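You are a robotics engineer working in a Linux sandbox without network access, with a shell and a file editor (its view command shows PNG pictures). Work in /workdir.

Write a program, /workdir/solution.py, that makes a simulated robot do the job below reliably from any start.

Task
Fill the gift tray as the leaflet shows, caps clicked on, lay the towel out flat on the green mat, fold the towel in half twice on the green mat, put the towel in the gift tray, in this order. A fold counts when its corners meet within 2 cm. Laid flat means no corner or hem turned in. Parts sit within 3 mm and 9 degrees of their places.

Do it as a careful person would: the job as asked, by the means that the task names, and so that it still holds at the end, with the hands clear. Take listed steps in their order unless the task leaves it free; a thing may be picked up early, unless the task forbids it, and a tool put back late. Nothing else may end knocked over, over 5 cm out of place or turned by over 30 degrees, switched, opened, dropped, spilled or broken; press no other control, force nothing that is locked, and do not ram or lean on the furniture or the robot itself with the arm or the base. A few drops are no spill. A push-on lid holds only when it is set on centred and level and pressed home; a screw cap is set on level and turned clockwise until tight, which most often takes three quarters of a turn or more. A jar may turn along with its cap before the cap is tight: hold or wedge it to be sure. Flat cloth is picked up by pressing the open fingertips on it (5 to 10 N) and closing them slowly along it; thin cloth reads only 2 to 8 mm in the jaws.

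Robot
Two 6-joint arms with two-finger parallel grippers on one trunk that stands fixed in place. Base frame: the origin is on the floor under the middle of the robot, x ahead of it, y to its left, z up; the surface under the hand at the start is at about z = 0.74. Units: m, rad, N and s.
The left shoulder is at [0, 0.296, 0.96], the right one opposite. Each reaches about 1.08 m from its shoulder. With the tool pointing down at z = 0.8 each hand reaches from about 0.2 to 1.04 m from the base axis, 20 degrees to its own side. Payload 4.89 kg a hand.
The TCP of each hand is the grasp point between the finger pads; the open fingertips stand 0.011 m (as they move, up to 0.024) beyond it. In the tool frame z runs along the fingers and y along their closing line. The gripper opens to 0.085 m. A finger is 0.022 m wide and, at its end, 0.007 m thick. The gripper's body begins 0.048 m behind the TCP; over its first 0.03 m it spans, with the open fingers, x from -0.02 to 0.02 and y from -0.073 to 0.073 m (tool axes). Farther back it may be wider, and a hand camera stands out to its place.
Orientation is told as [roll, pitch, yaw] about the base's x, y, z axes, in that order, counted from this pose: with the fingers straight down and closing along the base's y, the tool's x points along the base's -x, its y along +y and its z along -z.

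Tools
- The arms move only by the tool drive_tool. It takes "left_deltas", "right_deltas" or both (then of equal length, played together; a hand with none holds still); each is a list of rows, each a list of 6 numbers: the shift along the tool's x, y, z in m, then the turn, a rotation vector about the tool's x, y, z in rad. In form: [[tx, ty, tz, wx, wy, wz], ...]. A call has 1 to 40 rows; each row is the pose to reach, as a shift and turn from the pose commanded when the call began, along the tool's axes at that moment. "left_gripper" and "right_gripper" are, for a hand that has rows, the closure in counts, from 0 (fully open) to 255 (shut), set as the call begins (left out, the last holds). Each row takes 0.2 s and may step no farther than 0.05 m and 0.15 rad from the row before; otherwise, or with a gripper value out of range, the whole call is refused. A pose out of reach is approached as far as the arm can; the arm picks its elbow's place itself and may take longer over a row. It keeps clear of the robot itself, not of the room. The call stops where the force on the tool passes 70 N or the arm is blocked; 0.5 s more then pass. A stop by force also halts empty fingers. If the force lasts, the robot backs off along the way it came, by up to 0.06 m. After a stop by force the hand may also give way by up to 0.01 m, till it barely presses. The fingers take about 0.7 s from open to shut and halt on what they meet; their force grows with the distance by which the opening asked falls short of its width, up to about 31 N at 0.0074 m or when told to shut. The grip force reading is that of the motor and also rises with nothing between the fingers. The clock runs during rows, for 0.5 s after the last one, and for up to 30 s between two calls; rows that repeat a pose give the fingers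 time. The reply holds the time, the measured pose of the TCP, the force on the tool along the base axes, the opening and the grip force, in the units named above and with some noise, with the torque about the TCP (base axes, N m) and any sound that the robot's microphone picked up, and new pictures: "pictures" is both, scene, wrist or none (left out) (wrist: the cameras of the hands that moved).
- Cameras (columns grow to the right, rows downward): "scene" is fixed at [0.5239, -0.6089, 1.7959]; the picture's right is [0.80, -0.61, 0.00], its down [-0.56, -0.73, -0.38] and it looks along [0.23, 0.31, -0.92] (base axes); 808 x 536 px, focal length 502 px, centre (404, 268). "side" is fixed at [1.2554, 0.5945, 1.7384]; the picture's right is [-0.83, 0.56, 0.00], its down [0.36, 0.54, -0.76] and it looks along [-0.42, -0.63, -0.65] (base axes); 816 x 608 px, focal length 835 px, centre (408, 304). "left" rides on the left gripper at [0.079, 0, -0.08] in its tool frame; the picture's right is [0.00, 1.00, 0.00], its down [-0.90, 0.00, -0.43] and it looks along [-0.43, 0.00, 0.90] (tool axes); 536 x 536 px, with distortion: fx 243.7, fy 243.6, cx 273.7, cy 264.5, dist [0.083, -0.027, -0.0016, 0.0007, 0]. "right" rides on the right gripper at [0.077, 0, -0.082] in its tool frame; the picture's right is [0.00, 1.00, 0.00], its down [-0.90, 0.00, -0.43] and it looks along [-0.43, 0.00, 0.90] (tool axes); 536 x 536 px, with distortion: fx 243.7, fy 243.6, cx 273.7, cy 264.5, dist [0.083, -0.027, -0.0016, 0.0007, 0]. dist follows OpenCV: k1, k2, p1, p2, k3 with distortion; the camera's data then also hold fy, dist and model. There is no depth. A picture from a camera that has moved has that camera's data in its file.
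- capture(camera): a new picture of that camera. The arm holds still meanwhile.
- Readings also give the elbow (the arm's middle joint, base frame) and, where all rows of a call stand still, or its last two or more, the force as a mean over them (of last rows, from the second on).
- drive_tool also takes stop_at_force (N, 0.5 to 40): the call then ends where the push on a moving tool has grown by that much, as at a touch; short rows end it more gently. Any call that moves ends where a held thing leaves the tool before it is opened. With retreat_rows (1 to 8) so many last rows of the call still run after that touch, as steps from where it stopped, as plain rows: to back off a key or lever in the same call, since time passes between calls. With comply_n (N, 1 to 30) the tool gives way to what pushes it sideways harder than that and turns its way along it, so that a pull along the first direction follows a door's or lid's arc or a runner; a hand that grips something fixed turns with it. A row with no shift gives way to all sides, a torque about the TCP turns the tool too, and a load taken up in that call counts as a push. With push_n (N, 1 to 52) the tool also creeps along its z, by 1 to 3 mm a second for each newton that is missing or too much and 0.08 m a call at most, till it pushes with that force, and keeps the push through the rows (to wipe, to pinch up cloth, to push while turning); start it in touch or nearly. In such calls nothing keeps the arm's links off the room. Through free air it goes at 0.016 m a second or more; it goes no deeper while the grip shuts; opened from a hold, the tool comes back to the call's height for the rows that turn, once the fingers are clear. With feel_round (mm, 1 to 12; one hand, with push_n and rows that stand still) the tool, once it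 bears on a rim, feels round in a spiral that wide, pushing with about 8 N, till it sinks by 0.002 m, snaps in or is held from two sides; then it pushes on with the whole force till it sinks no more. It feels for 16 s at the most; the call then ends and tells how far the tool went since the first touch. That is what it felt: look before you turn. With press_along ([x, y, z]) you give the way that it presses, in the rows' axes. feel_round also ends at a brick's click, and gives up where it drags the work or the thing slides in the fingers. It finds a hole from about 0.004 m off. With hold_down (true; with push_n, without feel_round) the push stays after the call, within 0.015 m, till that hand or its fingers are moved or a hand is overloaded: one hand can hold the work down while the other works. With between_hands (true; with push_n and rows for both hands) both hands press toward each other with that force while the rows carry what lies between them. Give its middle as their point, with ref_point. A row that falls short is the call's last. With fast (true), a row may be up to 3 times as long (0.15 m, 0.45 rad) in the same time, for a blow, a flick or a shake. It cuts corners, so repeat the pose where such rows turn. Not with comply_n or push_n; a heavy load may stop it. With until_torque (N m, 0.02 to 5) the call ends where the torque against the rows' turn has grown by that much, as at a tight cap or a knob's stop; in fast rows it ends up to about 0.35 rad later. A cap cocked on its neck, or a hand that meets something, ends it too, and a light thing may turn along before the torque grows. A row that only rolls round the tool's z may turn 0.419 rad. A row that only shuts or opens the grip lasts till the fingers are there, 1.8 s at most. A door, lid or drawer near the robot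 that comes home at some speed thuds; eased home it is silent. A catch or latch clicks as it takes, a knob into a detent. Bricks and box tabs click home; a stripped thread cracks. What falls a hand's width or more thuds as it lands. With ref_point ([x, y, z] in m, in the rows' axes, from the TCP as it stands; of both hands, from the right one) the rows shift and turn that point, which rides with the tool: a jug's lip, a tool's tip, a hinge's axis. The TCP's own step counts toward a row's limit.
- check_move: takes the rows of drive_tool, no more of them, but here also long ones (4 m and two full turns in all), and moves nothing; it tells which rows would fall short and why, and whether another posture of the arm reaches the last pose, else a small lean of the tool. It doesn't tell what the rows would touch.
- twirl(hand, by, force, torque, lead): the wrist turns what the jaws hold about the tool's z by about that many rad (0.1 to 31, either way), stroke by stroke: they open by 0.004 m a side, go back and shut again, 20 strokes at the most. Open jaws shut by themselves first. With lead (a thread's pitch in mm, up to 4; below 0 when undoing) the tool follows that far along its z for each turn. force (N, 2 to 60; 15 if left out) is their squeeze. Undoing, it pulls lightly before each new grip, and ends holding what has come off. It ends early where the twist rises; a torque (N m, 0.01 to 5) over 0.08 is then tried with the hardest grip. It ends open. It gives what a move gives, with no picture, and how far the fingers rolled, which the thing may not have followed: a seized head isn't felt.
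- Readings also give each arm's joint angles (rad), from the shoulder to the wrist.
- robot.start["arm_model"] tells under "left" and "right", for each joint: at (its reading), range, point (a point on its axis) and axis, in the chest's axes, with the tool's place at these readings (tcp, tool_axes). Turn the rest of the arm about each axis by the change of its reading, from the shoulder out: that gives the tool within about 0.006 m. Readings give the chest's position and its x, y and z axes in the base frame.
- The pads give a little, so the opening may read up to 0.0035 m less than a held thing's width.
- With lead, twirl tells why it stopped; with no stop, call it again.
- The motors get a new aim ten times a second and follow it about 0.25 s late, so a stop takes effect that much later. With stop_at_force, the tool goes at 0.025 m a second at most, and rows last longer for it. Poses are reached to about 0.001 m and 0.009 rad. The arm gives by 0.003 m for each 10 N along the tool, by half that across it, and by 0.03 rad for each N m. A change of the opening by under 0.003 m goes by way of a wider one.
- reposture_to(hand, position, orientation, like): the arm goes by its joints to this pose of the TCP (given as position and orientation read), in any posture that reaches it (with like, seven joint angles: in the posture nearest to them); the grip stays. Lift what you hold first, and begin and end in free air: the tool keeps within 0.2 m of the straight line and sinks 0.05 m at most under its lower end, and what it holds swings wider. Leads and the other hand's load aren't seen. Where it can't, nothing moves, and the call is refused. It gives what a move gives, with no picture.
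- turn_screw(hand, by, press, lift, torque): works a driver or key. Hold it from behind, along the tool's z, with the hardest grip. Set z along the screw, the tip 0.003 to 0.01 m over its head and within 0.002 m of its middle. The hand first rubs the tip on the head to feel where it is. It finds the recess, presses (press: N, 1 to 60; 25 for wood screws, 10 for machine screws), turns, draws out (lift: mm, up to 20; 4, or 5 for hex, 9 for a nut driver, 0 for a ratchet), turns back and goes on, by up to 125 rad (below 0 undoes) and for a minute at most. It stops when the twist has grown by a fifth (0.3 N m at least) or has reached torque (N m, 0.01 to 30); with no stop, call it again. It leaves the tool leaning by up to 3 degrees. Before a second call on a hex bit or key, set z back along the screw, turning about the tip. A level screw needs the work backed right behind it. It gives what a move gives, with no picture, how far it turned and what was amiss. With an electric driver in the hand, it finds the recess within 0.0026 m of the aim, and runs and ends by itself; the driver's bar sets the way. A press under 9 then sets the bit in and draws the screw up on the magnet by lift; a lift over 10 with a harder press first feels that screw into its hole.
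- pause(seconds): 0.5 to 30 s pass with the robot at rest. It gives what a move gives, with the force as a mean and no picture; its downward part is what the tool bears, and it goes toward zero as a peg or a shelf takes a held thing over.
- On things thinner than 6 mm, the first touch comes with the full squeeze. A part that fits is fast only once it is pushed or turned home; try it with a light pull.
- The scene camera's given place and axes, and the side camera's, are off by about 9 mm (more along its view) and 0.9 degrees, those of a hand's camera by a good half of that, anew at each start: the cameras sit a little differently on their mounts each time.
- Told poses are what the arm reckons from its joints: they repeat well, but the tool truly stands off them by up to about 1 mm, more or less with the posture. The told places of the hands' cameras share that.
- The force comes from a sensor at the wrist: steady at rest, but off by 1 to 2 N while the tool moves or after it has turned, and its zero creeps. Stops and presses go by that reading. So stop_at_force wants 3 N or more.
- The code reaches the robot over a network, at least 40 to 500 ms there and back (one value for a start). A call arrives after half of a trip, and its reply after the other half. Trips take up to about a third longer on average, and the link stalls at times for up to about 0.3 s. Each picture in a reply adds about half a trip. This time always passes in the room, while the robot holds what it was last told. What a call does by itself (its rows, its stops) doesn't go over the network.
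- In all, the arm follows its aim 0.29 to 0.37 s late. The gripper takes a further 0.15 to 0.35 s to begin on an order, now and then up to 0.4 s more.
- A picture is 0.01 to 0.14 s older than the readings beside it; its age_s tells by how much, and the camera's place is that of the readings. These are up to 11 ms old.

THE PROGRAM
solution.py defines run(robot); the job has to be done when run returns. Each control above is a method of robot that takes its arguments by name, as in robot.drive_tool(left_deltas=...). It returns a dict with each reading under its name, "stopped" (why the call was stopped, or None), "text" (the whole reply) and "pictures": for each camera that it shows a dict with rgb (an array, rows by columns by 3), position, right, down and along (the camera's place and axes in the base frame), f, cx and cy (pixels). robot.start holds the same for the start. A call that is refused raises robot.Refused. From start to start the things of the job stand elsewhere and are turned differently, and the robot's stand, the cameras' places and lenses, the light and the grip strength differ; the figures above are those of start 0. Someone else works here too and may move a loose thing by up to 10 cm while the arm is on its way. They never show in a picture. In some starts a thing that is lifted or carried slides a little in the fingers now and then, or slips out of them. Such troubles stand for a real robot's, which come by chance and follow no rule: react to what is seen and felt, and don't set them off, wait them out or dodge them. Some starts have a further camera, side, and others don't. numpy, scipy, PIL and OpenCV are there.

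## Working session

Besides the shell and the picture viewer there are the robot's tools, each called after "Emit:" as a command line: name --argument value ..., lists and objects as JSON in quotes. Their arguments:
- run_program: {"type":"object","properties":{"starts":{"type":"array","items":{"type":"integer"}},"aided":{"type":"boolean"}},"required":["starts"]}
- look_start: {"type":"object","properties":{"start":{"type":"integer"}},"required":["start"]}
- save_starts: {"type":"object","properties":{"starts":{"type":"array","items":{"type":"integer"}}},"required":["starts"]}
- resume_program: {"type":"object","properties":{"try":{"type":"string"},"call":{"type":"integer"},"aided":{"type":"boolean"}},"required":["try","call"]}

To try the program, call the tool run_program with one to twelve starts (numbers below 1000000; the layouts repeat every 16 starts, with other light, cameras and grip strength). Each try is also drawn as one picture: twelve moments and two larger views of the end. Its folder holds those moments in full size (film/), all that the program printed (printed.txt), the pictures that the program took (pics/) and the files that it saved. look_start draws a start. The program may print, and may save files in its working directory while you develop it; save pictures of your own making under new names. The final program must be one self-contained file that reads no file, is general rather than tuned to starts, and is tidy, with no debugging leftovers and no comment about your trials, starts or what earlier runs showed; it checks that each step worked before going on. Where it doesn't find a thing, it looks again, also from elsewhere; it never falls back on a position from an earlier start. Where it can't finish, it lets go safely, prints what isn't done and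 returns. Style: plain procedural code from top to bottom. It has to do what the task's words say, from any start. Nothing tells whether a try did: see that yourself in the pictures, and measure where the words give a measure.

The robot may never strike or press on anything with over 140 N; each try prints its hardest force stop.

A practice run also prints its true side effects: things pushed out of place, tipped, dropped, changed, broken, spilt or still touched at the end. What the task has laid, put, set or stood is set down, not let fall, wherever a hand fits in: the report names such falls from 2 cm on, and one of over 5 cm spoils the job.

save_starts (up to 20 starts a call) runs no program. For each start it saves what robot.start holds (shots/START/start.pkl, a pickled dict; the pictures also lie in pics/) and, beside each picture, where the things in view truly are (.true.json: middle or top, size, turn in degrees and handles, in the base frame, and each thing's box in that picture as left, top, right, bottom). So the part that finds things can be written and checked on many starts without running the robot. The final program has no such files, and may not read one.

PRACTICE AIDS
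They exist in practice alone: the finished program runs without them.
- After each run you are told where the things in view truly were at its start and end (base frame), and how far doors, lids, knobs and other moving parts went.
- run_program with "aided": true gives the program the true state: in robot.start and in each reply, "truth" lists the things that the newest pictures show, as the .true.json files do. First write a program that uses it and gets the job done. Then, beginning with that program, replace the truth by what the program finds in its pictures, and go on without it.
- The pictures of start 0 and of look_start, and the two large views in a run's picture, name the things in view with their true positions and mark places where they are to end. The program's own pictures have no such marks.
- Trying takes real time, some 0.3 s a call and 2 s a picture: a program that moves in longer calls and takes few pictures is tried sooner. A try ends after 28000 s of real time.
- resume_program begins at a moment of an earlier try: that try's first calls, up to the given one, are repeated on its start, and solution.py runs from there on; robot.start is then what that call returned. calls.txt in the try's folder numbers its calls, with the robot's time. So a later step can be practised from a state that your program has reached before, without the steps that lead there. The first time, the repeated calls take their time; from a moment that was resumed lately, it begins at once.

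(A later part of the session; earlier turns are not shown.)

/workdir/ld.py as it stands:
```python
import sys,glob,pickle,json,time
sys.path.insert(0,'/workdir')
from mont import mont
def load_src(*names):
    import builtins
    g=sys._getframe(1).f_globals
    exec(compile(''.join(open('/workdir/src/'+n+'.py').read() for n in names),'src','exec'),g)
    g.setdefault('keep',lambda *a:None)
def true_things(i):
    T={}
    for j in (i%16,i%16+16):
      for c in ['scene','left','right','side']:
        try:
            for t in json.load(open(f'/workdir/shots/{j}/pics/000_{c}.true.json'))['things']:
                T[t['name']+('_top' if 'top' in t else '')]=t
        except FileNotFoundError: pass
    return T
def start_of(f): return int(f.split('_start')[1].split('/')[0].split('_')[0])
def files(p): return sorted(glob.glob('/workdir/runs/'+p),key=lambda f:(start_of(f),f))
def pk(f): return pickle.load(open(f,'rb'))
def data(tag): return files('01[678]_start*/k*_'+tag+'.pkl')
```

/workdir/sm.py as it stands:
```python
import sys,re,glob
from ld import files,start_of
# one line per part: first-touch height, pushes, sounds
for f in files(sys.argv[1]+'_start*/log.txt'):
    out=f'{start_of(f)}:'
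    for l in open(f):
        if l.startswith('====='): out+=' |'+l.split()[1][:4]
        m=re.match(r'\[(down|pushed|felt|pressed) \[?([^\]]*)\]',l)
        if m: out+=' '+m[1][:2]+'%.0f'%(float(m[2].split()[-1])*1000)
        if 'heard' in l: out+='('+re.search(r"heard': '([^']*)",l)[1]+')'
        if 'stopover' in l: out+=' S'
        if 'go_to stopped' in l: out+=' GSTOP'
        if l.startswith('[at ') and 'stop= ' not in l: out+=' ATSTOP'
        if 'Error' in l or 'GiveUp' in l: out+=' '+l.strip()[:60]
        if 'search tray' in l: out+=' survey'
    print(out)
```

```bash
cd /workdir && ls -d runs/019* runs/020* | tr '\n' ' '; python sm.py 019; python sm.py 020; for s in 1 2 9 24; do echo "== $s"; grep -n -B6 -A3 -m2 'left the tool\|lifted.*o=0.000' runs/020_start$s/log.txt | cut -c1-230; done
```

```text
runs/019_start3 runs/020_start0 runs/020_start1 runs/020_start10 runs/020_start11 runs/020_start13 runs/020_start14 runs/020_start2 runs/020_start24 runs/020_start31 runs/020_start4 runs/020_start5 runs/020_start9 3: survey |inse do1 |tin do2 |bott do4 |lid do4 pr2(snap) |cap do5 pr3(snap) |card do18 fe2 |case do5 fe-0
0: survey |inse do1 |tin do1 |bott do1 |lid do3 pr-8(snap) |cap do4(snap) pr1 |card do1 |case S do0 do0
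1: survey |inse do-6 |tin do-6 |bott do-6 |lid GSTOP do-5 pr-14 |cap do-6 pr-9(snap) |card survey survey survey raise GiveUp("the %s is nowhere to be seen" % name) <run_path>.GiveUp: the card is nowhere to be seen
2: survey |inse do0 |tin do1 |bott do1 |lid do2 pr-9(snap) |cap do-0 pr-2(snap) |card GSTOP do-8 |case S do-1 do2
4: survey |inse do1 |tin do0 |bott do0 |lid do2 pr-12(snap) |cap do3 pr1(snap) |card do19 pu18 fe1 |case do1
5: survey |inse do0 |tin do-0 |bott do0 |lid do5 pr-9(snap) |cap do2 pr-1(snap) |card do2 |case S do-6 survey S TypeError: 'NoneType' object is not subscriptable
9: survey |inse do0 |tin do3 |bott do1 |lid do2 pr-15(snap) |cap GSTOP do-3 pr-29 |card do19 pu19 fe18 |case do4 pu4 fe4
10: survey |inse S do12 survey do-0 |tin do-0 |bott do21 pu1 |lid do2 pr-12(snap) |cap do2(snap) pr-6 |card do19 pu19 fe1 |case do1
11: survey |inse do12 pu12 fe1 |tin do0 |bott do1 |lid do1 pr-1(snap) |cap survey S TypeError: 'NoneType' object is not subscriptable
13: survey |inse do10 pu-1 |tin do-1 |bott do1 |lid do1(snap) pr-12 |cap do1 pr-2(snap) |card do19 pu19 fe2 |case do0
14: survey |inse do-0 |tin do0 |bott do1 |lid do2 pr1(snap) |cap do0(snap) pr-0 |card do18 pu0 |case do-1
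24: survey |inse do-6 |tin do-6 |bott do-5 |lid do-6 pr-22(snap) |cap do0 pr-10(snap) |card GSTOP do-6 |case do-6
31: survey |inse do-0 |tin do10 pu1 |bott do-3 |lid do1 pr-10(snap) |cap do9 pr-0(snap) |card do21 pu3 |case do-1
== 1
11-   search tin true [0.899, -0.581, 0.767] y 97.0 t 0 err [-0.4 -0.1 -0.1] yaw 7.7 tilt 0.0 [0.58, 0.59, 0.22]
12-===== insert
13-   refit tray true [0.785, -0.445, 0.752] y -90.0 t 0 err [ 0.2  0.8 -1.1] yaw -0.1 tilt 0.1 0.9
14-   locate insert true [0.854, -0.766, 0.764] y 122.0 t 5 err [-0.   1.1 -2.3] yaw 121.8 tilt 4.4 0.8
15-[at insert] t=90.2 real=135 stop= | r [0.8539, -0.767, 0.7854] o=0.0692 F=[0.4, 0.1, -0.3] 
16-[shut] t=92.5 real=139 stop= | r [0.8539, -0.767, 0.7855] o=0.0549 F=[0.4, 0.1, 0.3] 
17:[lifted] t=95.0 real=144 stop=row 5 (right hand): the held thing left the tool; t | r [0.854, -0.767, 0.8056] o=0.0 F=[0.1, 0.6, 0.7] 
18-   expected insert true [0.856, -0.765, 0.764] y 123.0 t 5 err [-2.  -0.3 17.7] yaw 121.9 tilt 4.2
19-   in hand insert true [0.856, -0.765, 0.764] y 123.0 t 5 err [-1.3 -0.6 17.7] yaw 122.5 tilt 3.5 0.14
20-   expected insert true [0.856, -0.765, 0.764] y 123.0 t 5 err [ 65.3 319.8  20.7] yaw -90.3 tilt 0.3
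--
58-   locate lid true [0.83, -0.616, 0.757] y -142.0 t 0 err [ 0.2  0.6 -0.3] yaw -20.5 tilt 0.0 0.46
59-[at lid] t=208.7 real=275 stop= | r [0.8283, -0.6145, 0.7758] o=0.0499 F=[0.4, -0.3, 0.2] 
60-[shut] t=211.0 real=278 stop= | r [0.8283, -0.6145, 0.7759] o=0.0359 F=[0.4, 0.1, 0.1] 
61-[lifted] t=212.9 real=282 stop= | r [0.8282, -0.6143, 0.7958] o=0.0 F=[0.3, 0.1, -0.7] 
62-   expected lid true [0.83, -0.615, 0.757] y -141.0 t 0 err [-0.1  0.  19.2] yaw -20.5 tilt 0.1
63-   in hand lid true [0.83, -0.615, 0.757] y -141.0 t 0 err [-0.3 -0.1 19.3] yaw -20.5 tilt 0.7 0.18
64:[go_to stopped] t=214.0 real=284 stop=row 1 (right hand): the held thing left the tool; t | r [0.8285, -0.6148, 0.7947] o=0.0 F=[1.4, -0.3, -1.5] 
65-   expected lid true [0.83, -0.615, 0.757] y -141.0 t 0 err [ 0.2 -0.5 18.1] yaw -65.5 tilt 0.1
66-   in hand lid true [0.83, -0.615, 0.757] y -141.0 t 0 err [ 0.1 -0.4 18.1] yaw -65.5 tilt 0.4 0.15
67-[down -0.0052] t=228.7 real=305 stop= | r [0.9225, -0.4521, 0.8109] o=0.0 F=[-0.6, 0.1, 0.4] 
== 2
88-   locate card true [0.637, -0.685, 0.777] y -180.0 t 0 err [ 1.   0.4 -0.1] yaw -0.1 tilt 0.0 0.56
89-[at card] t=266.8 real=384 stop= | r [0.6381, -0.684, 0.8044] o=0.0172 F=[-0.4, 1.2, -0.2] 
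90-[shut] t=269.1 real=387 stop= | r [0.6379, -0.684, 0.8044] o=0.0024 F=[-1.6, 0.8, -0.3] 
91-[lifted] t=270.8 real=390 stop= | r [0.638, -0.6842, 0.8244] o=0.0024 F=[-1.0, 0.0, -0.2] 
92-   expected card true [0.638, -0.685, 0.797] y -180.0 t 0 err [-0.1  0.9 -0.5] yaw -0.0 tilt 0.2
93-   in hand card true [0.638, -0.685, 0.797] y -180.0 t 0 err [ 0.4  0.1 -0.9] yaw -0.2 tilt 0.4 0.8
94:[go_to stopped] t=275.1 real=396 stop=row 19 (right hand): the held thing left the tool;  | r [0.8824, -0.4125, 0.8505] o=0.0 F=[1.0, -0.2, 1.0] 
95-   expected card true [0.829, -0.467, 0.747] y 40.0 t 90 err [53.3 54.7 75.6] yaw -103.0 tilt 0.5
96-   in hand card true [0.829, -0.467, 0.747] y 40.0 t 90 err [53.6 55.7 75.6] yaw -103.4 tilt 0.5 0.2
97-   insert here insert true [0.923, -0.443, 0.762] y -90.0 t 0 err [-0.9 -0.2 -0.2] yaw -90.6 tilt 0.9 0.7893778202146664
== 9
73-   locate cap true [0.59, -0.638, 0.753] y -82.0 t 90 err [-0.9  0.4 -1.7] yaw 103.2 tilt 90.6 0.62
74-[at cap] t=277.0 real=364 stop= | r [0.5714, -0.6401, 0.7677] o=0.039 F=[0.0, 0.1, 0.2] 
75-[shut] t=279.4 real=366 stop= | r [0.5714, -0.6401, 0.7678] o=0.0256 F=[-0.1, 0.1, 0.2] 
76-[lifted] t=281.4 real=370 stop= | r [0.5715, -0.6397, 0.7883] o=0.0256 F=[0.2, 0.0, -0.4] 
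77-   expected cap true [0.59, -0.637, 0.774] y -82.0 t 90 err [-0.9 -0.2 -1.9] yaw -52.6 tilt 90.1
78-   in hand cap true [0.59, -0.637, 0.774] y -82.0 t 90 err [-0.3  0.2 -1.6] yaw -26.1 tilt 90.2 0.6
79:[go_to stopped] t=285.6 real=377 stop=row 16 (right hand): the held thing left the tool;  | r [0.766, -0.5442, 0.8831] o=0.0 F=[2.8, 1.6, 2.6] 
80-   expected cap true [0.9, -0.549, 0.764] y -166.0 t 90 err [-123.2   14.4   99.9] yaw -68.4 tilt 49.1
81-   in hand cap true [0.9, -0.549, 0.764] y -166.0 t 90 err [-122.9   13.    99.9] yaw -68.3 tilt 49.1 0.23
82-[down -0.0033] t=299.7 real=394 stop=row 18 (right hand): the force on the tool changed  | r [0.9112, -0.4745, 0.843] o=0.0 F=[-1.3, 0.1, 3.9] 
== 24
11-   search tin true [0.75, -0.76, 0.756] y 64.0 t 0 err [-0.9 -0.5 -0.1] yaw -7.9 tilt 0.0 [0.5, 0.26, 0.49]
12-===== insert
13-   refit tray true [0.785, -0.445, 0.752] y -90.0 t 0 err [-0.9 -0.4 -1.5] yaw 0.0 tilt 0.1 0.83
14-   locate insert true [0.884, -0.691, 0.767] y 16.0 t 0 err [-0.1 -0.2 -1.7] yaw 16.2 tilt 0.0 0.66
15-[at insert] t=80.0 real=120 stop= | r [0.8837, -0.6908, 0.7885] o=0.0692 F=[-0.6, -0.3, 0.1] 
16-[shut] t=82.1 real=122 stop= | r [0.8837, -0.6907, 0.7887] o=0.0548 F=[-0.5, 0.1, 0.2] 
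17:[lifted] t=84.4 real=126 stop=row 5 (right hand): the held thing left the tool; t | r [0.8834, -0.6908, 0.8084] o=0.0 F=[-0.8, -0.8, -0.2] 
18-   expected insert true [0.884, -0.689, 0.767] y 16.0 t 0 err [-0.6 -1.8 17.5] yaw 16.3 tilt 0.1
19-   in hand insert true [0.884, -0.689, 0.767] y 16.0 t 0 err [-0.6 -1.4 18.2] yaw 16.3 tilt 0.4 0.3
20-   expected insert true [0.884, -0.689, 0.767] y 16.0 t 0 err [ 36.9 243.5  17.4] yaw -90.0 tilt 0.3
--
88-   locate card true [0.637, -0.685, 0.777] y -180.0 t 0 err [-1.   0.7 -0.1] yaw 0.2 tilt 0.0 0.49
89-[at card] t=264.2 real=360 stop= | r [0.6362, -0.6842, 0.8046] o=0.0168 F=[0.2, 0.0, 0.4] 
90-[shut] t=266.5 real=362 stop= | r [0.6363, -0.6842, 0.8046] o=0.0024 F=[0.8, 0.1, 0.1] 
91-[lifted] t=268.2 real=365 stop= | r [0.6362, -0.6842, 0.8239] o=0.0024 F=[-0.2, -0.4, -0.7] 
92-   expected card true [0.637, -0.685, 0.797] y -180.0 t 0 err [-0.7  0.9 -1. ] yaw 0.2 tilt 0.3
93-   in hand card true [0.637, -0.685, 0.797] y -180.0 t 0 err [-1.1 -0.2 -1.4] yaw 0.1 tilt 0.7 0.68
94:[go_to stopped] t=271.6 real=370 stop=row 14 (right hand): the held thing left the tool;  | r [0.807, -0.4939, 0.8479] o=0.0 F=[0.9, 3.8, 1.4] 
95-   expected card true [0.74, -0.552, 0.762] y -90.0 t 68 err [67.  58.1 58. ] yaw -126.2 tilt 0.0
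96-   in hand card true [0.74, -0.552, 0.762] y -90.0 t 68 err [65.9 59.2 57.9] yaw -125.8 tilt 0.4 0.15
97-   insert here insert true [0.884, -0.689, 0.767] y 16.0 t 0 err [ 38.3 244.6  -6.7] yaw -89.8 tilt 0.3 0.21028043034563218
```

```bash
cd /workdir && ls && wc -l src/*.py && cat src/motion.py src/camera.py
```

```text
__pycache__
build.sh
fo.py
ld.py
lg.sh
lint.py
mont.py
pe.py
pics
rs.py
runs
shots
sm.py
solution.py
spread.py
src
start0
t1.py
t10.py
t11.py
t12.py
t13.py
t14.py
t15.py
t16.py
t17.py
t18.py
t2.py
t3.py
t4.py
t5.py
t6.py
t7.py
t8.py
t9.py
tops.py
tune.py
v
vis.py
   240 src/camera.py
    51 src/dev.py
    44 src/e1.py
     9 src/e10.py
    46 src/e11.py
    16 src/e2.py
    12 src/e3.py
    32 src/e4.py
    18 src/e5.py
    27 src/e6.py
    47 src/e7.py
    57 src/e8.py
     7 src/e9.py
   170 src/fill.py
   180 src/find.py
   126 src/grasp.py
   211 src/motion.py
    10 src/rs.py
   188 src/shapes.py
   572 src/towel.py
   340 src/towel_old.py
   396 src/towel_v2.py
   436 src/towel_v3.py
   497 src/towel_v4.py
  3732 total
import functools
import math

import cv2
import numpy as np
from scipy import fft, ndimage, optimize, spatial
from scipy.spatial.transform import Rotation

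# ---------------------------------------------------------------- geometry

TABLE = 0.74
UP = np.array([0.0, 0.0, 1.0])
TOOL_DOWN = np.diag([-1.0, 1.0, -1.0])
HANDS = ("left", "right")
SHOULDERS = {"left": np.array([0.06, 0.42, 0.96]), "right": np.array([0.06, -0.42, 0.96])}
UPPER_ARM, FOREARM = 0.425, 0.392
CAMERA_PLACE = np.array([0.078, 0.0, -0.081])
MAT_SIZE = np.array([0.35, 0.47])

state = {}


class GiveUp(Exception):
    """A step could not be finished."""


def vec(*values):
    return np.array(values, float)


def unit(v):
    return np.asarray(v, float) / (np.linalg.norm(v) + 1e-12)


def norm(v):
    return float(np.linalg.norm(v))


def wrap(angle, period=2 * math.pi):
    return (angle + period / 2) % period - period / 2


def heading(angle):
    return vec(math.cos(angle), math.sin(angle), 0.0)


def bearing(v):
    return math.atan2(v[1], v[0])


def at_height(point, z):
    return vec(point[0], point[1], z)


def turn(rotation_vector):
    return Rotation.from_rotvec(rotation_vector).as_matrix()


def turn_between(a, b):
    """Rotation vector, in base axes, that takes the axes a to the axes b."""
    return Rotation.from_matrix(b @ a.T).as_rotvec()


def hand_axes(yaw=0.0, lean=0.0):
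    """Tool axes with a level closing line; a positive lean points the fingers away from the camera's side."""
    return turn(UP * yaw) @ turn([0.0, -lean, 0.0]) @ TOOL_DOWN


def tip_length(opening):
    """How far the fingertips stand beyond the TCP; they swing on an arc as they close."""
    return float(np.interp(opening, [0.0, 0.009, 0.025, 0.045, 0.065, 0.085],
                           [0.0238, 0.0241, 0.0236, 0.0214, 0.0175, 0.0108]))


def counts(opening):
    return int(np.clip(round(255 * (1 - opening / 0.085)), 0, 255))


# ---------------------------------------------------------------- what the arms can reach

def arm_posture(hand, point, axes):
    """Heading of the arm, spare length of the arm, angle of the last joint and place of the first wrist joint."""
    side = 1.0 if hand == "left" else -1.0
    wrist = point - 0.242 * axes[:, 2] - SHOULDERS[hand]
    direction = bearing(wrist) + side * math.asin(min(1.0, 0.134 / norm(wrist[:2])))
    across = heading(direction + math.pi / 2)
    link = unit(np.cross(axes[:, 2], across))
    first_wrist = wrist - 0.1 * link
    first_wrist -= across * (first_wrist @ across)
    roll = math.atan2(link @ axes[:, 1], -link @ axes[:, 0])
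    return direction, UPPER_ARM + FOREARM - norm(first_wrist), roll, first_wrist + SHOULDERS[hand]


def wrist_bend(hand, point, axes):
    """Angle of the first wrist joint, which comes to its end when the hand is near and points ahead."""
    direction, _, _, first_wrist = arm_posture(hand, point, axes)
    arm = first_wrist - SHOULDERS[hand]
    link = np.cross(axes[:, 2], heading(direction + math.pi / 2))
    forearm = math.acos(min(1.0, (arm @ arm + FOREARM ** 2 - UPPER_ARM ** 2) / (2 * norm(arm) * FOREARM)))
    return math.atan2(arm @ heading(direction), arm[2]) + forearm + math.atan2(link[2], link @ heading(direction))


def in_reach(hand, point, axes, spare=0.008):
    _, length, roll, first_wrist = arm_posture(hand, point, axes)
    return length > spare and abs(roll) < 2.98 and first_wrist[2] > TABLE + 0.11


def tilt_and_yaw(hand, point, axes):
    """Split tool axes into a tilt off the plumb line and a yaw that the last joint can take."""
    swing = np.cross(-UP, axes[:, 2])
    tilt = unit(swing) * math.atan2(norm(swing), -axes[2, 2])
    direction = arm_posture(hand, point, axes)[0]
    return tilt, direction + wrap(bearing(-(turn(-tilt) @ axes)[:, 0]) - direction)


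# ---------------------------------------------------------------- moving the arms

def note(reply):
    state["reply"] = reply
    return reply


def reading(hand, name):
    return np.array(state["reply"][hand + "_" + name], float)


def measured(hand):
    return reading(hand, "position"), Rotation.from_euler("xyz", reading(hand, "orientation")).as_matrix() @ TOOL_DOWN


def opening(hand):
    return float(reading(hand, "opening"))


def aim(hand):
    """The pose that the hand was last told to take."""
    return state["aim"][hand]


def drive(poses, grips=None, **options):
    """Play absolute poses, one per row, as calls of drive_tool; ends early when a call is stopped."""
    length = len(next(iter(poses.values())))
    for first in range(0, length, 40):
        arguments = dict(options)
        for hand, rows in poses.items():
            p0, r0 = aim(hand)
            arguments[hand + "_deltas"] = [
                [float(x) for x in np.r_[r0.T @ (p - p0), r0.T @ turn_between(r0, r)]] for p, r in rows[first:first + 40]]
            if grips and hand in grips:
                arguments[hand + "_gripper"] = grips[hand]
        reply = note(state["robot"].drive_tool(**arguments))
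        for hand, rows in poses.items():
            p, r = rows[first:first + 40][-1]
            seen_p, seen_r = measured(hand)
            yielded = reply["stopped"] or "push_n" in options or "comply_n" in options
            lost = norm(seen_p - p) > 0.006 or norm(turn_between(seen_r, r)) > 0.04
            state["aim"][hand] = (seen_p, seen_r) if yielded or lost else (p, r)
        if reply["stopped"]:
            break
    return reply


def straight_rows(paths, step=0.045, turn_step=0.13):
    """Rows in straight lines through the poses of each hand, all hands in step; the first pose is left out."""
    def coordinates(hand, point, axes):
        point = np.asarray(point, float)
        tilt, yaw = tilt_and_yaw(hand, point, axes)
        return np.r_[point, tilt, yaw]

    rows = {hand: [] for hand in paths}
    stops = np.array([[coordinates(hand, *pose) for pose in path] for hand, path in paths.items()]).swapaxes(0, 1)
    for here, legs in zip(stops, np.diff(stops, axis=0)):
        count = int(max(max(norm(leg[:3]) / step, norm(leg[3:]) / turn_step) for leg in legs)) + 1
        for hand, start, leg in zip(paths, here, legs):
            rows[hand] += [(c[:3], turn(c[3:6]) @ hand_axes(c[6])) for c in np.linspace(start, start + leg, count + 1)[1:]]
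    return rows


def travel(paths, step=0.045, turn_step=0.13, rest=0, grips=None, **options):
    """Take the hands through their waypoints and hold them for some rows at the last."""
    rows = straight_rows({hand: [aim(hand)] + list(path) for hand, path in paths.items()}, step, turn_step)
    return drive({hand: rows[hand] + rows[hand][-1:] * rest for hand in paths}, grips, **options)


def move(hand, point, axes=None, grip=None, **options):
    axes = aim(hand)[1] if axes is None else axes
    return travel({hand: [(point, axes)]}, grips=None if grip is None else {hand: grip}, **options)


def shift(hand, offset, **options):
    return move(hand, aim(hand)[0] + offset, **options)


def set_grip(hand, grip, rows=5, **options):
    return drive({hand: [aim(hand)] * rows}, {hand: grip}, **options)


def begin(robot):
    state.clear()
    state.update(robot=robot, reply=robot.start, mount={}, flip={})
    state["aim"] = {hand: measured(hand) for hand in HANDS}


def stretched_to(hand, point, axes, spare=0.025):
    """These axes, tilted away from the shoulder just as far as the arm needs to get to the point."""
    across = heading(arm_posture(hand, point, axes)[0] + math.pi / 2)
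    for tilt in np.arange(0.0, 1.2, 0.04):
        tilted = turn(-across * tilt) @ axes
        if arm_posture(hand, point, tilted)[1] > spare:
            break
    return tilted


# ---------------------------------------------------------------- cameras

def make_view(picture, hand=None):
    """A picture with its camera; a hand camera is corrected by the measured error of its mount."""
    axes = np.column_stack([picture["right"], picture["down"], picture["along"]]).astype(float)
    u, _, vt = np.linalg.svd(axes)
    view = {"rgb": np.asarray(picture["rgb"]), "hand": hand,
            "told": (np.array(picture["position"], float), u @ vt),
            "focal": vec(picture["f"], picture.get("fy", picture["f"])), "centre": vec(picture["cx"], picture["cy"]),
            "dist": np.array(picture.get("dist", np.zeros(5)), float)}
    if hand:
        view["tool"], view["opening"] = measured(hand), opening(hand)
    return mounted(view, state.get("mount", {}).get(hand, np.zeros(6)))


def mounted(view, error):
    place, axes = view["told"]
    return dict(view, place=place + axes @ error[:3], axes=axes @ turn(error[3:6]))


def project(view, points):
    local = (np.asarray(points, float) - view["place"]) @ view["axes"]
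    depth = np.maximum(local[..., 2], 1e-3)
    x, y = np.clip(local[..., 0] / depth, -1.6, 1.6), np.clip(local[..., 1] / depth, -1.6, 1.6)
    k1, k2, p1, p2, k3 = view["dist"]
    r2 = x * x + y * y
    capped = np.minimum(r2, 2.6)
    radial = 1 + capped * (k1 + capped * (k2 + capped * k3))
    bent = np.stack([x * radial + 2 * p1 * x * y + p2 * (r2 + 2 * x * x),
                     y * radial + p1 * (r2 + 2 * y * y) + 2 * p2 * x * y], axis=-1)
    return bent * view["focal"] + view["centre"]


def rays(view, pixels):
    matrix = np.array([[view["focal"][0], 0, view["centre"][0]], [0, view["focal"][1], view["centre"][1]], [0, 0, 1]])
    flat = cv2.undistortPointsIter(np.asarray(pixels, float).reshape(-1, 1, 2), matrix, view["dist"], None, None,
                                   (cv2.TERM_CRITERIA_COUNT, 20, 0)).reshape(-1, 2)
    directions = np.column_stack([flat, np.ones(len(flat))]) @ view["axes"].T
    return directions / np.linalg.norm(directions, axis=1, keepdims=True)


def on_plane(view, pixels, z):
    directions = rays(view, pixels)
    return view["place"] + directions * ((z - view["place"][2]) / directions[:, 2])[:, None]


def sample(image, pixels):
    """Bilinear lookup of a two-dimensional array of pixel places."""
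    pixels = pixels.astype(np.float32)
    return cv2.remap(image, pixels[..., 0], pixels[..., 1], cv2.INTER_LINEAR, borderMode=cv2.BORDER_CONSTANT)


def plan_grid(middle, half_x, half_y, z, cell):
    """Points of a level grid; rows run along x and columns along y."""
    x, y = np.meshgrid(np.arange(-half_x, half_x, cell), np.arange(-half_y, half_y, cell), indexing="ij")
    return np.stack([x + middle[0], y + middle[1], np.full_like(x, z)], axis=-1)


def look(camera):
    reply = state["robot"].capture(camera=camera)
    state["reply"]["truth"] = reply.get("truth")
    return make_view(reply["pictures"][camera], camera if camera in HANDS else None)


def look_from(hand, point, axes, **options):
    reply = move(hand, point, axes, rest=2, pictures="wrist", **options)
    return make_view(reply["pictures"][hand], hand)


def viewpoint(hand, target, distance, yaw, lean=0.0):
    """A tool pose whose camera has the target in the part of its picture that the fingers leave free."""
    axes = hand_axes(yaw, lean)
    for _ in range(3):
        sight = axes @ unit([-0.1, 0.0, 1.0])
        point = target - sight * distance - axes @ CAMERA_PLACE
        axes = stretched_to(hand, point, axes)
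    return point, axes


def gripper_boxes(width):
    """The gripper as boxes (lowest corner, highest corner) in tool axes, for a given opening."""
    inner, tip = width / 2, tip_length(width)
    knuckle = 0.06 + 0.013 * width / 0.085
    boxes = [((-0.02, -0.04, -0.08), (0.02, 0.04, -0.048)), ((-0.04, -0.04, -0.15), (0.04, 0.04, -0.072))]
    finger = [((-0.011, inner, tip - 0.038), (0.011, inner + 0.0075, tip)),
              ((-0.008, inner, tip - 0.038), (0.008, inner + 0.014, tip - 0.02)),
              ((-0.014, inner, tip - 0.054), (0.014, inner + 0.031, tip - 0.038)),
              ((-0.02, min(inner, 0.02), -0.08), (0.02, (inner + 0.031 + knuckle) / 2, tip - 0.05)),
              ((-0.014, 0.02, -0.1), (0.014, knuckle, -0.048))]
    for low, high in finger:
        boxes += [(low, high), ((low[0], -high[1], low[2]), (high[0], -low[1], high[2]))]
    return [(np.array(low), np.array(high)) for low, high in boxes]


def box_points(low, high, spacing):
    grids = [np.linspace(a, b, int((b - a) / spacing) + 2) for a, b in zip(low, high)]
    points = np.stack(np.meshgrid(*grids, indexing="ij"), axis=-1).reshape(-1, 3)
    return points[((points == low) | (points == high)).any(axis=1)]


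def free_pixels(view, margin=5):
    """Where the picture shows the room and not the camera's own gripper."""
    free = np.ones(view["rgb"].shape[:2], np.uint8)
    if view["hand"]:
        point, axes = view["tool"]
        for low, high in gripper_boxes(view["opening"]):
            points = box_points(low, high, 0.01) @ axes.T + point
            points = points[(points - view["place"]) @ view["axes"][:, 2] > 0.01]
            cv2.fillConvexPoly(free, cv2.convexHull(project(view, points).round().astype(np.int32)), 0)
    free[:2], free[-2:], free[:, :2], free[:, -2:] = 0, 0, 0, 0
    return cv2.erode(free, cv2.getStructuringElement(cv2.MORPH_ELLIPSE, (2 * margin + 1, 2 * margin + 1)))


def colour_ratios(rgb, blur=1.0):
    """Logarithms of red over green and of blue over green, which shade leaves as they are."""
    logs = np.log(cv2.GaussianBlur(rgb.astype(np.float32), (0, 0), blur) + 6)
    return logs[..., 0] - logs[..., 1], logs[..., 2] - logs[..., 1]


def largest_patch(mask):
    count, labels, stats, _ = cv2.connectedComponentsWithStats(mask.astype(np.uint8), connectivity=4)
    return labels == 1 + np.argmax(stats[1:, cv2.CC_STAT_AREA]) if count > 1 else np.zeros(mask.shape, bool)


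def find_edges(view, image, free, points, tangents, reach, signed=False):
    """Seek the clearest step in the image across each piece of a model edge.

    Returns the pixels found, the normals that were searched along and the strength of each step.
    With signed, only steps down toward the right of the tangent, as seen from above, count.
    """
    pixels = project(view, points)
    along = project(view, points + tangents * 0.001) - pixels
    along /= np.linalg.norm(along, axis=1, keepdims=True) + 1e-9
    normals = np.column_stack([-along[:, 1], along[:, 0]])
    offsets = np.arange(-reach - 1, reach + 1.01, 0.5)
    line = pixels[:, None] + normals[:, None] * offsets[None, :, None]
    profile = sum(sample(image, line + along[:, None] * side) for side in (-1.5, 0.0, 1.5)) / 3
    profile = profile.reshape(len(points), len(offsets), -1)
    step = profile[:, :-4] - profile[:, 4:]
    step = step[..., 0] if signed else np.linalg.norm(step, axis=2)
    offsets = offsets[2:-2]
    best = np.argmax(step * (1 - 0.3 * (offsets / reach) ** 2), axis=1)
    inner = np.clip(best, 1, len(offsets) - 2)
    before, peak, after = (step[np.arange(len(points)), inner + k] for k in (-1, 0, 1))
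    fine = 0.25 * (after - before) / np.maximum(2 * peak - before - after, 1e-6)
    usable = (best == inner) & (np.abs(fine) < 0.75) & sample(free, line).all(axis=1)
    found = pixels + normals * (offsets[inner] + np.clip(fine, -0.75, 0.75))[:, None]
    return found, normals, np.where(usable, peak, 0.0)


def outline(corners, spacing, trim=0.0):
    """Points and tangents along a closed polygon, leaving out a stretch at each corner."""
    points, tangents = [], []
    for a, b in zip(corners, np.roll(corners, -1, axis=0)):
        steps = np.linspace(trim, norm(b - a) - trim, max(2, int(norm(b - a) / spacing)))
        points += [a + unit(b - a) * s for s in steps]
        tangents += [unit(b - a)] * len(steps)
    return np.array(points), np.array(tangents)


def rectangle(middle, half_x, half_y, yaw=0.0):
    """Corners, counter-clockwise from above."""
    return np.array([middle + heading(yaw) * half_x * i + heading(yaw + math.pi / 2) * half_y * j
                     for i, j in ((1, 1), (-1, 1), (-1, -1), (1, -1))])


# ---------------------------------------------------------------- the mat, and the cameras' mounts measured on it

def park(hand):
    return move(hand, vec(0.42, 0.42 if hand == "left" else -0.6, 1.06), hand_axes())


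def on_mat(x, y, z=TABLE):
    middle, yaw = state["mat"]
    return at_height(middle + turn(UP * yaw) @ vec(x, y, 0), z)


def rough_mat(view):
    """Middle and yaw of the green mat in one picture, or None."""
    grid = plan_grid((0.8, 0.0), 0.45, 0.7, TABLE, 0.004)
    red, blue = colour_ratios(view["rgb"])
    green = ((red < -0.17) & (blue < -0.15)).astype(np.uint8) * free_pixels(view)
    patch = largest_patch(cv2.morphologyEx(sample(green, project(view, grid)), cv2.MORPH_OPEN, np.ones((3, 3))))
    if patch.sum() < 2000:
        return None
    middle, sides, angle = cv2.minAreaRect(grid[patch][:, :2].astype(np.float32))
    if np.abs(np.sort(sides) - MAT_SIZE).max() > 0.05:
        return None
    return vec(*middle, TABLE), wrap(math.radians(angle), math.pi / 2)


def fit_mount(views, middle, yaw):
    """Fit the error of a camera's mount, and the mat, to the mat's edges in that camera's pictures."""
    images = [cv2.GaussianBlur(v["rgb"].astype(np.float32), (0, 0), 0.8) @ np.float32([-0.5, 1, -0.5]) for v in views]
    frees = [free_pixels(v, 22) for v in views]
    square, sides = outline(rectangle(np.zeros(3), 1.0, 1.0), 0.025, 0.03)

    def border(x):
        axes = turn(UP * x[9])
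        return (square * vec(x[10], x[11], 0) / 2) @ axes.T + x[6:9], sides @ axes.T

    def errors(x):
        points = border(x)[0]
        misses = [np.sum((project(mounted(v, x), points[good]) - found) * normals, axis=1)
                  for v, (good, found, normals) in zip(views, edges)]
        return np.concatenate(misses + [(x - guess) / spread])

    guess = np.r_[np.zeros(6), middle, yaw, MAT_SIZE]
    spread = np.r_[[0.01] * 3, [0.02] * 3, 0.05, 0.05, 0.0005, 0.1, 0.002, 0.002]
    x = guess
    for reach in (36, 16, 7, 3, 3):
        edges = []
        for view, image, free in zip(views, images, frees):
            found, normals, strength = find_edges(mounted(view, x), image, free, *border(x), reach, signed=True)
            good = strength > 5
            edges.append((good, found[good], normals[good]))
        fit = optimize.least_squares(errors, x, x_scale=spread, loss="soft_l1", f_scale=reach / 10)
        x = fit.x
    return x, float(np.median(np.abs(fit.fun))), len(fit.fun)


def calibrate(hand):
    """Measure how the hand's camera sits on its mount, by looking at the mat from several sides."""
    middle, yaw = state["mat"]
    side = 1.0 if hand == "left" else -1.0
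    corner = middle + turn(UP * yaw) @ (vec(-MAT_SIZE[0], side * MAT_SIZE[1], 0) / 2)
    between = (middle + corner) / 2
    plan = [(between, 0.42, 0.0, 0.0), (between, 0.36, 1.3, -0.25), (corner, 0.2, 2.2, 0.0), (corner, 0.22, 0.9, 0.4),
            (corner, 0.2, 0.0, -0.35), (corner, 0.22, -0.9, 0.4), (corner, 0.2, -2.2, 0.0), (between, 0.36, -1.3, -0.25)]
    views = [look_from(hand, *viewpoint(hand, target, distance, angle - 0.3 * side, lean), grip=0)
             for target, distance, angle, lean in plan]
    x, miss, count = fit_mount(views, middle, yaw)
    print("calib", hand, "[" + " ".join("%.4f" % a for a in x) + "]", miss, count)
    if miss > 0.8 or count < 200:
        return False
    state["mount"][hand] = x[:6]
    state["mat"] = at_height(x[6:9], TABLE), x[9]
    return True
```

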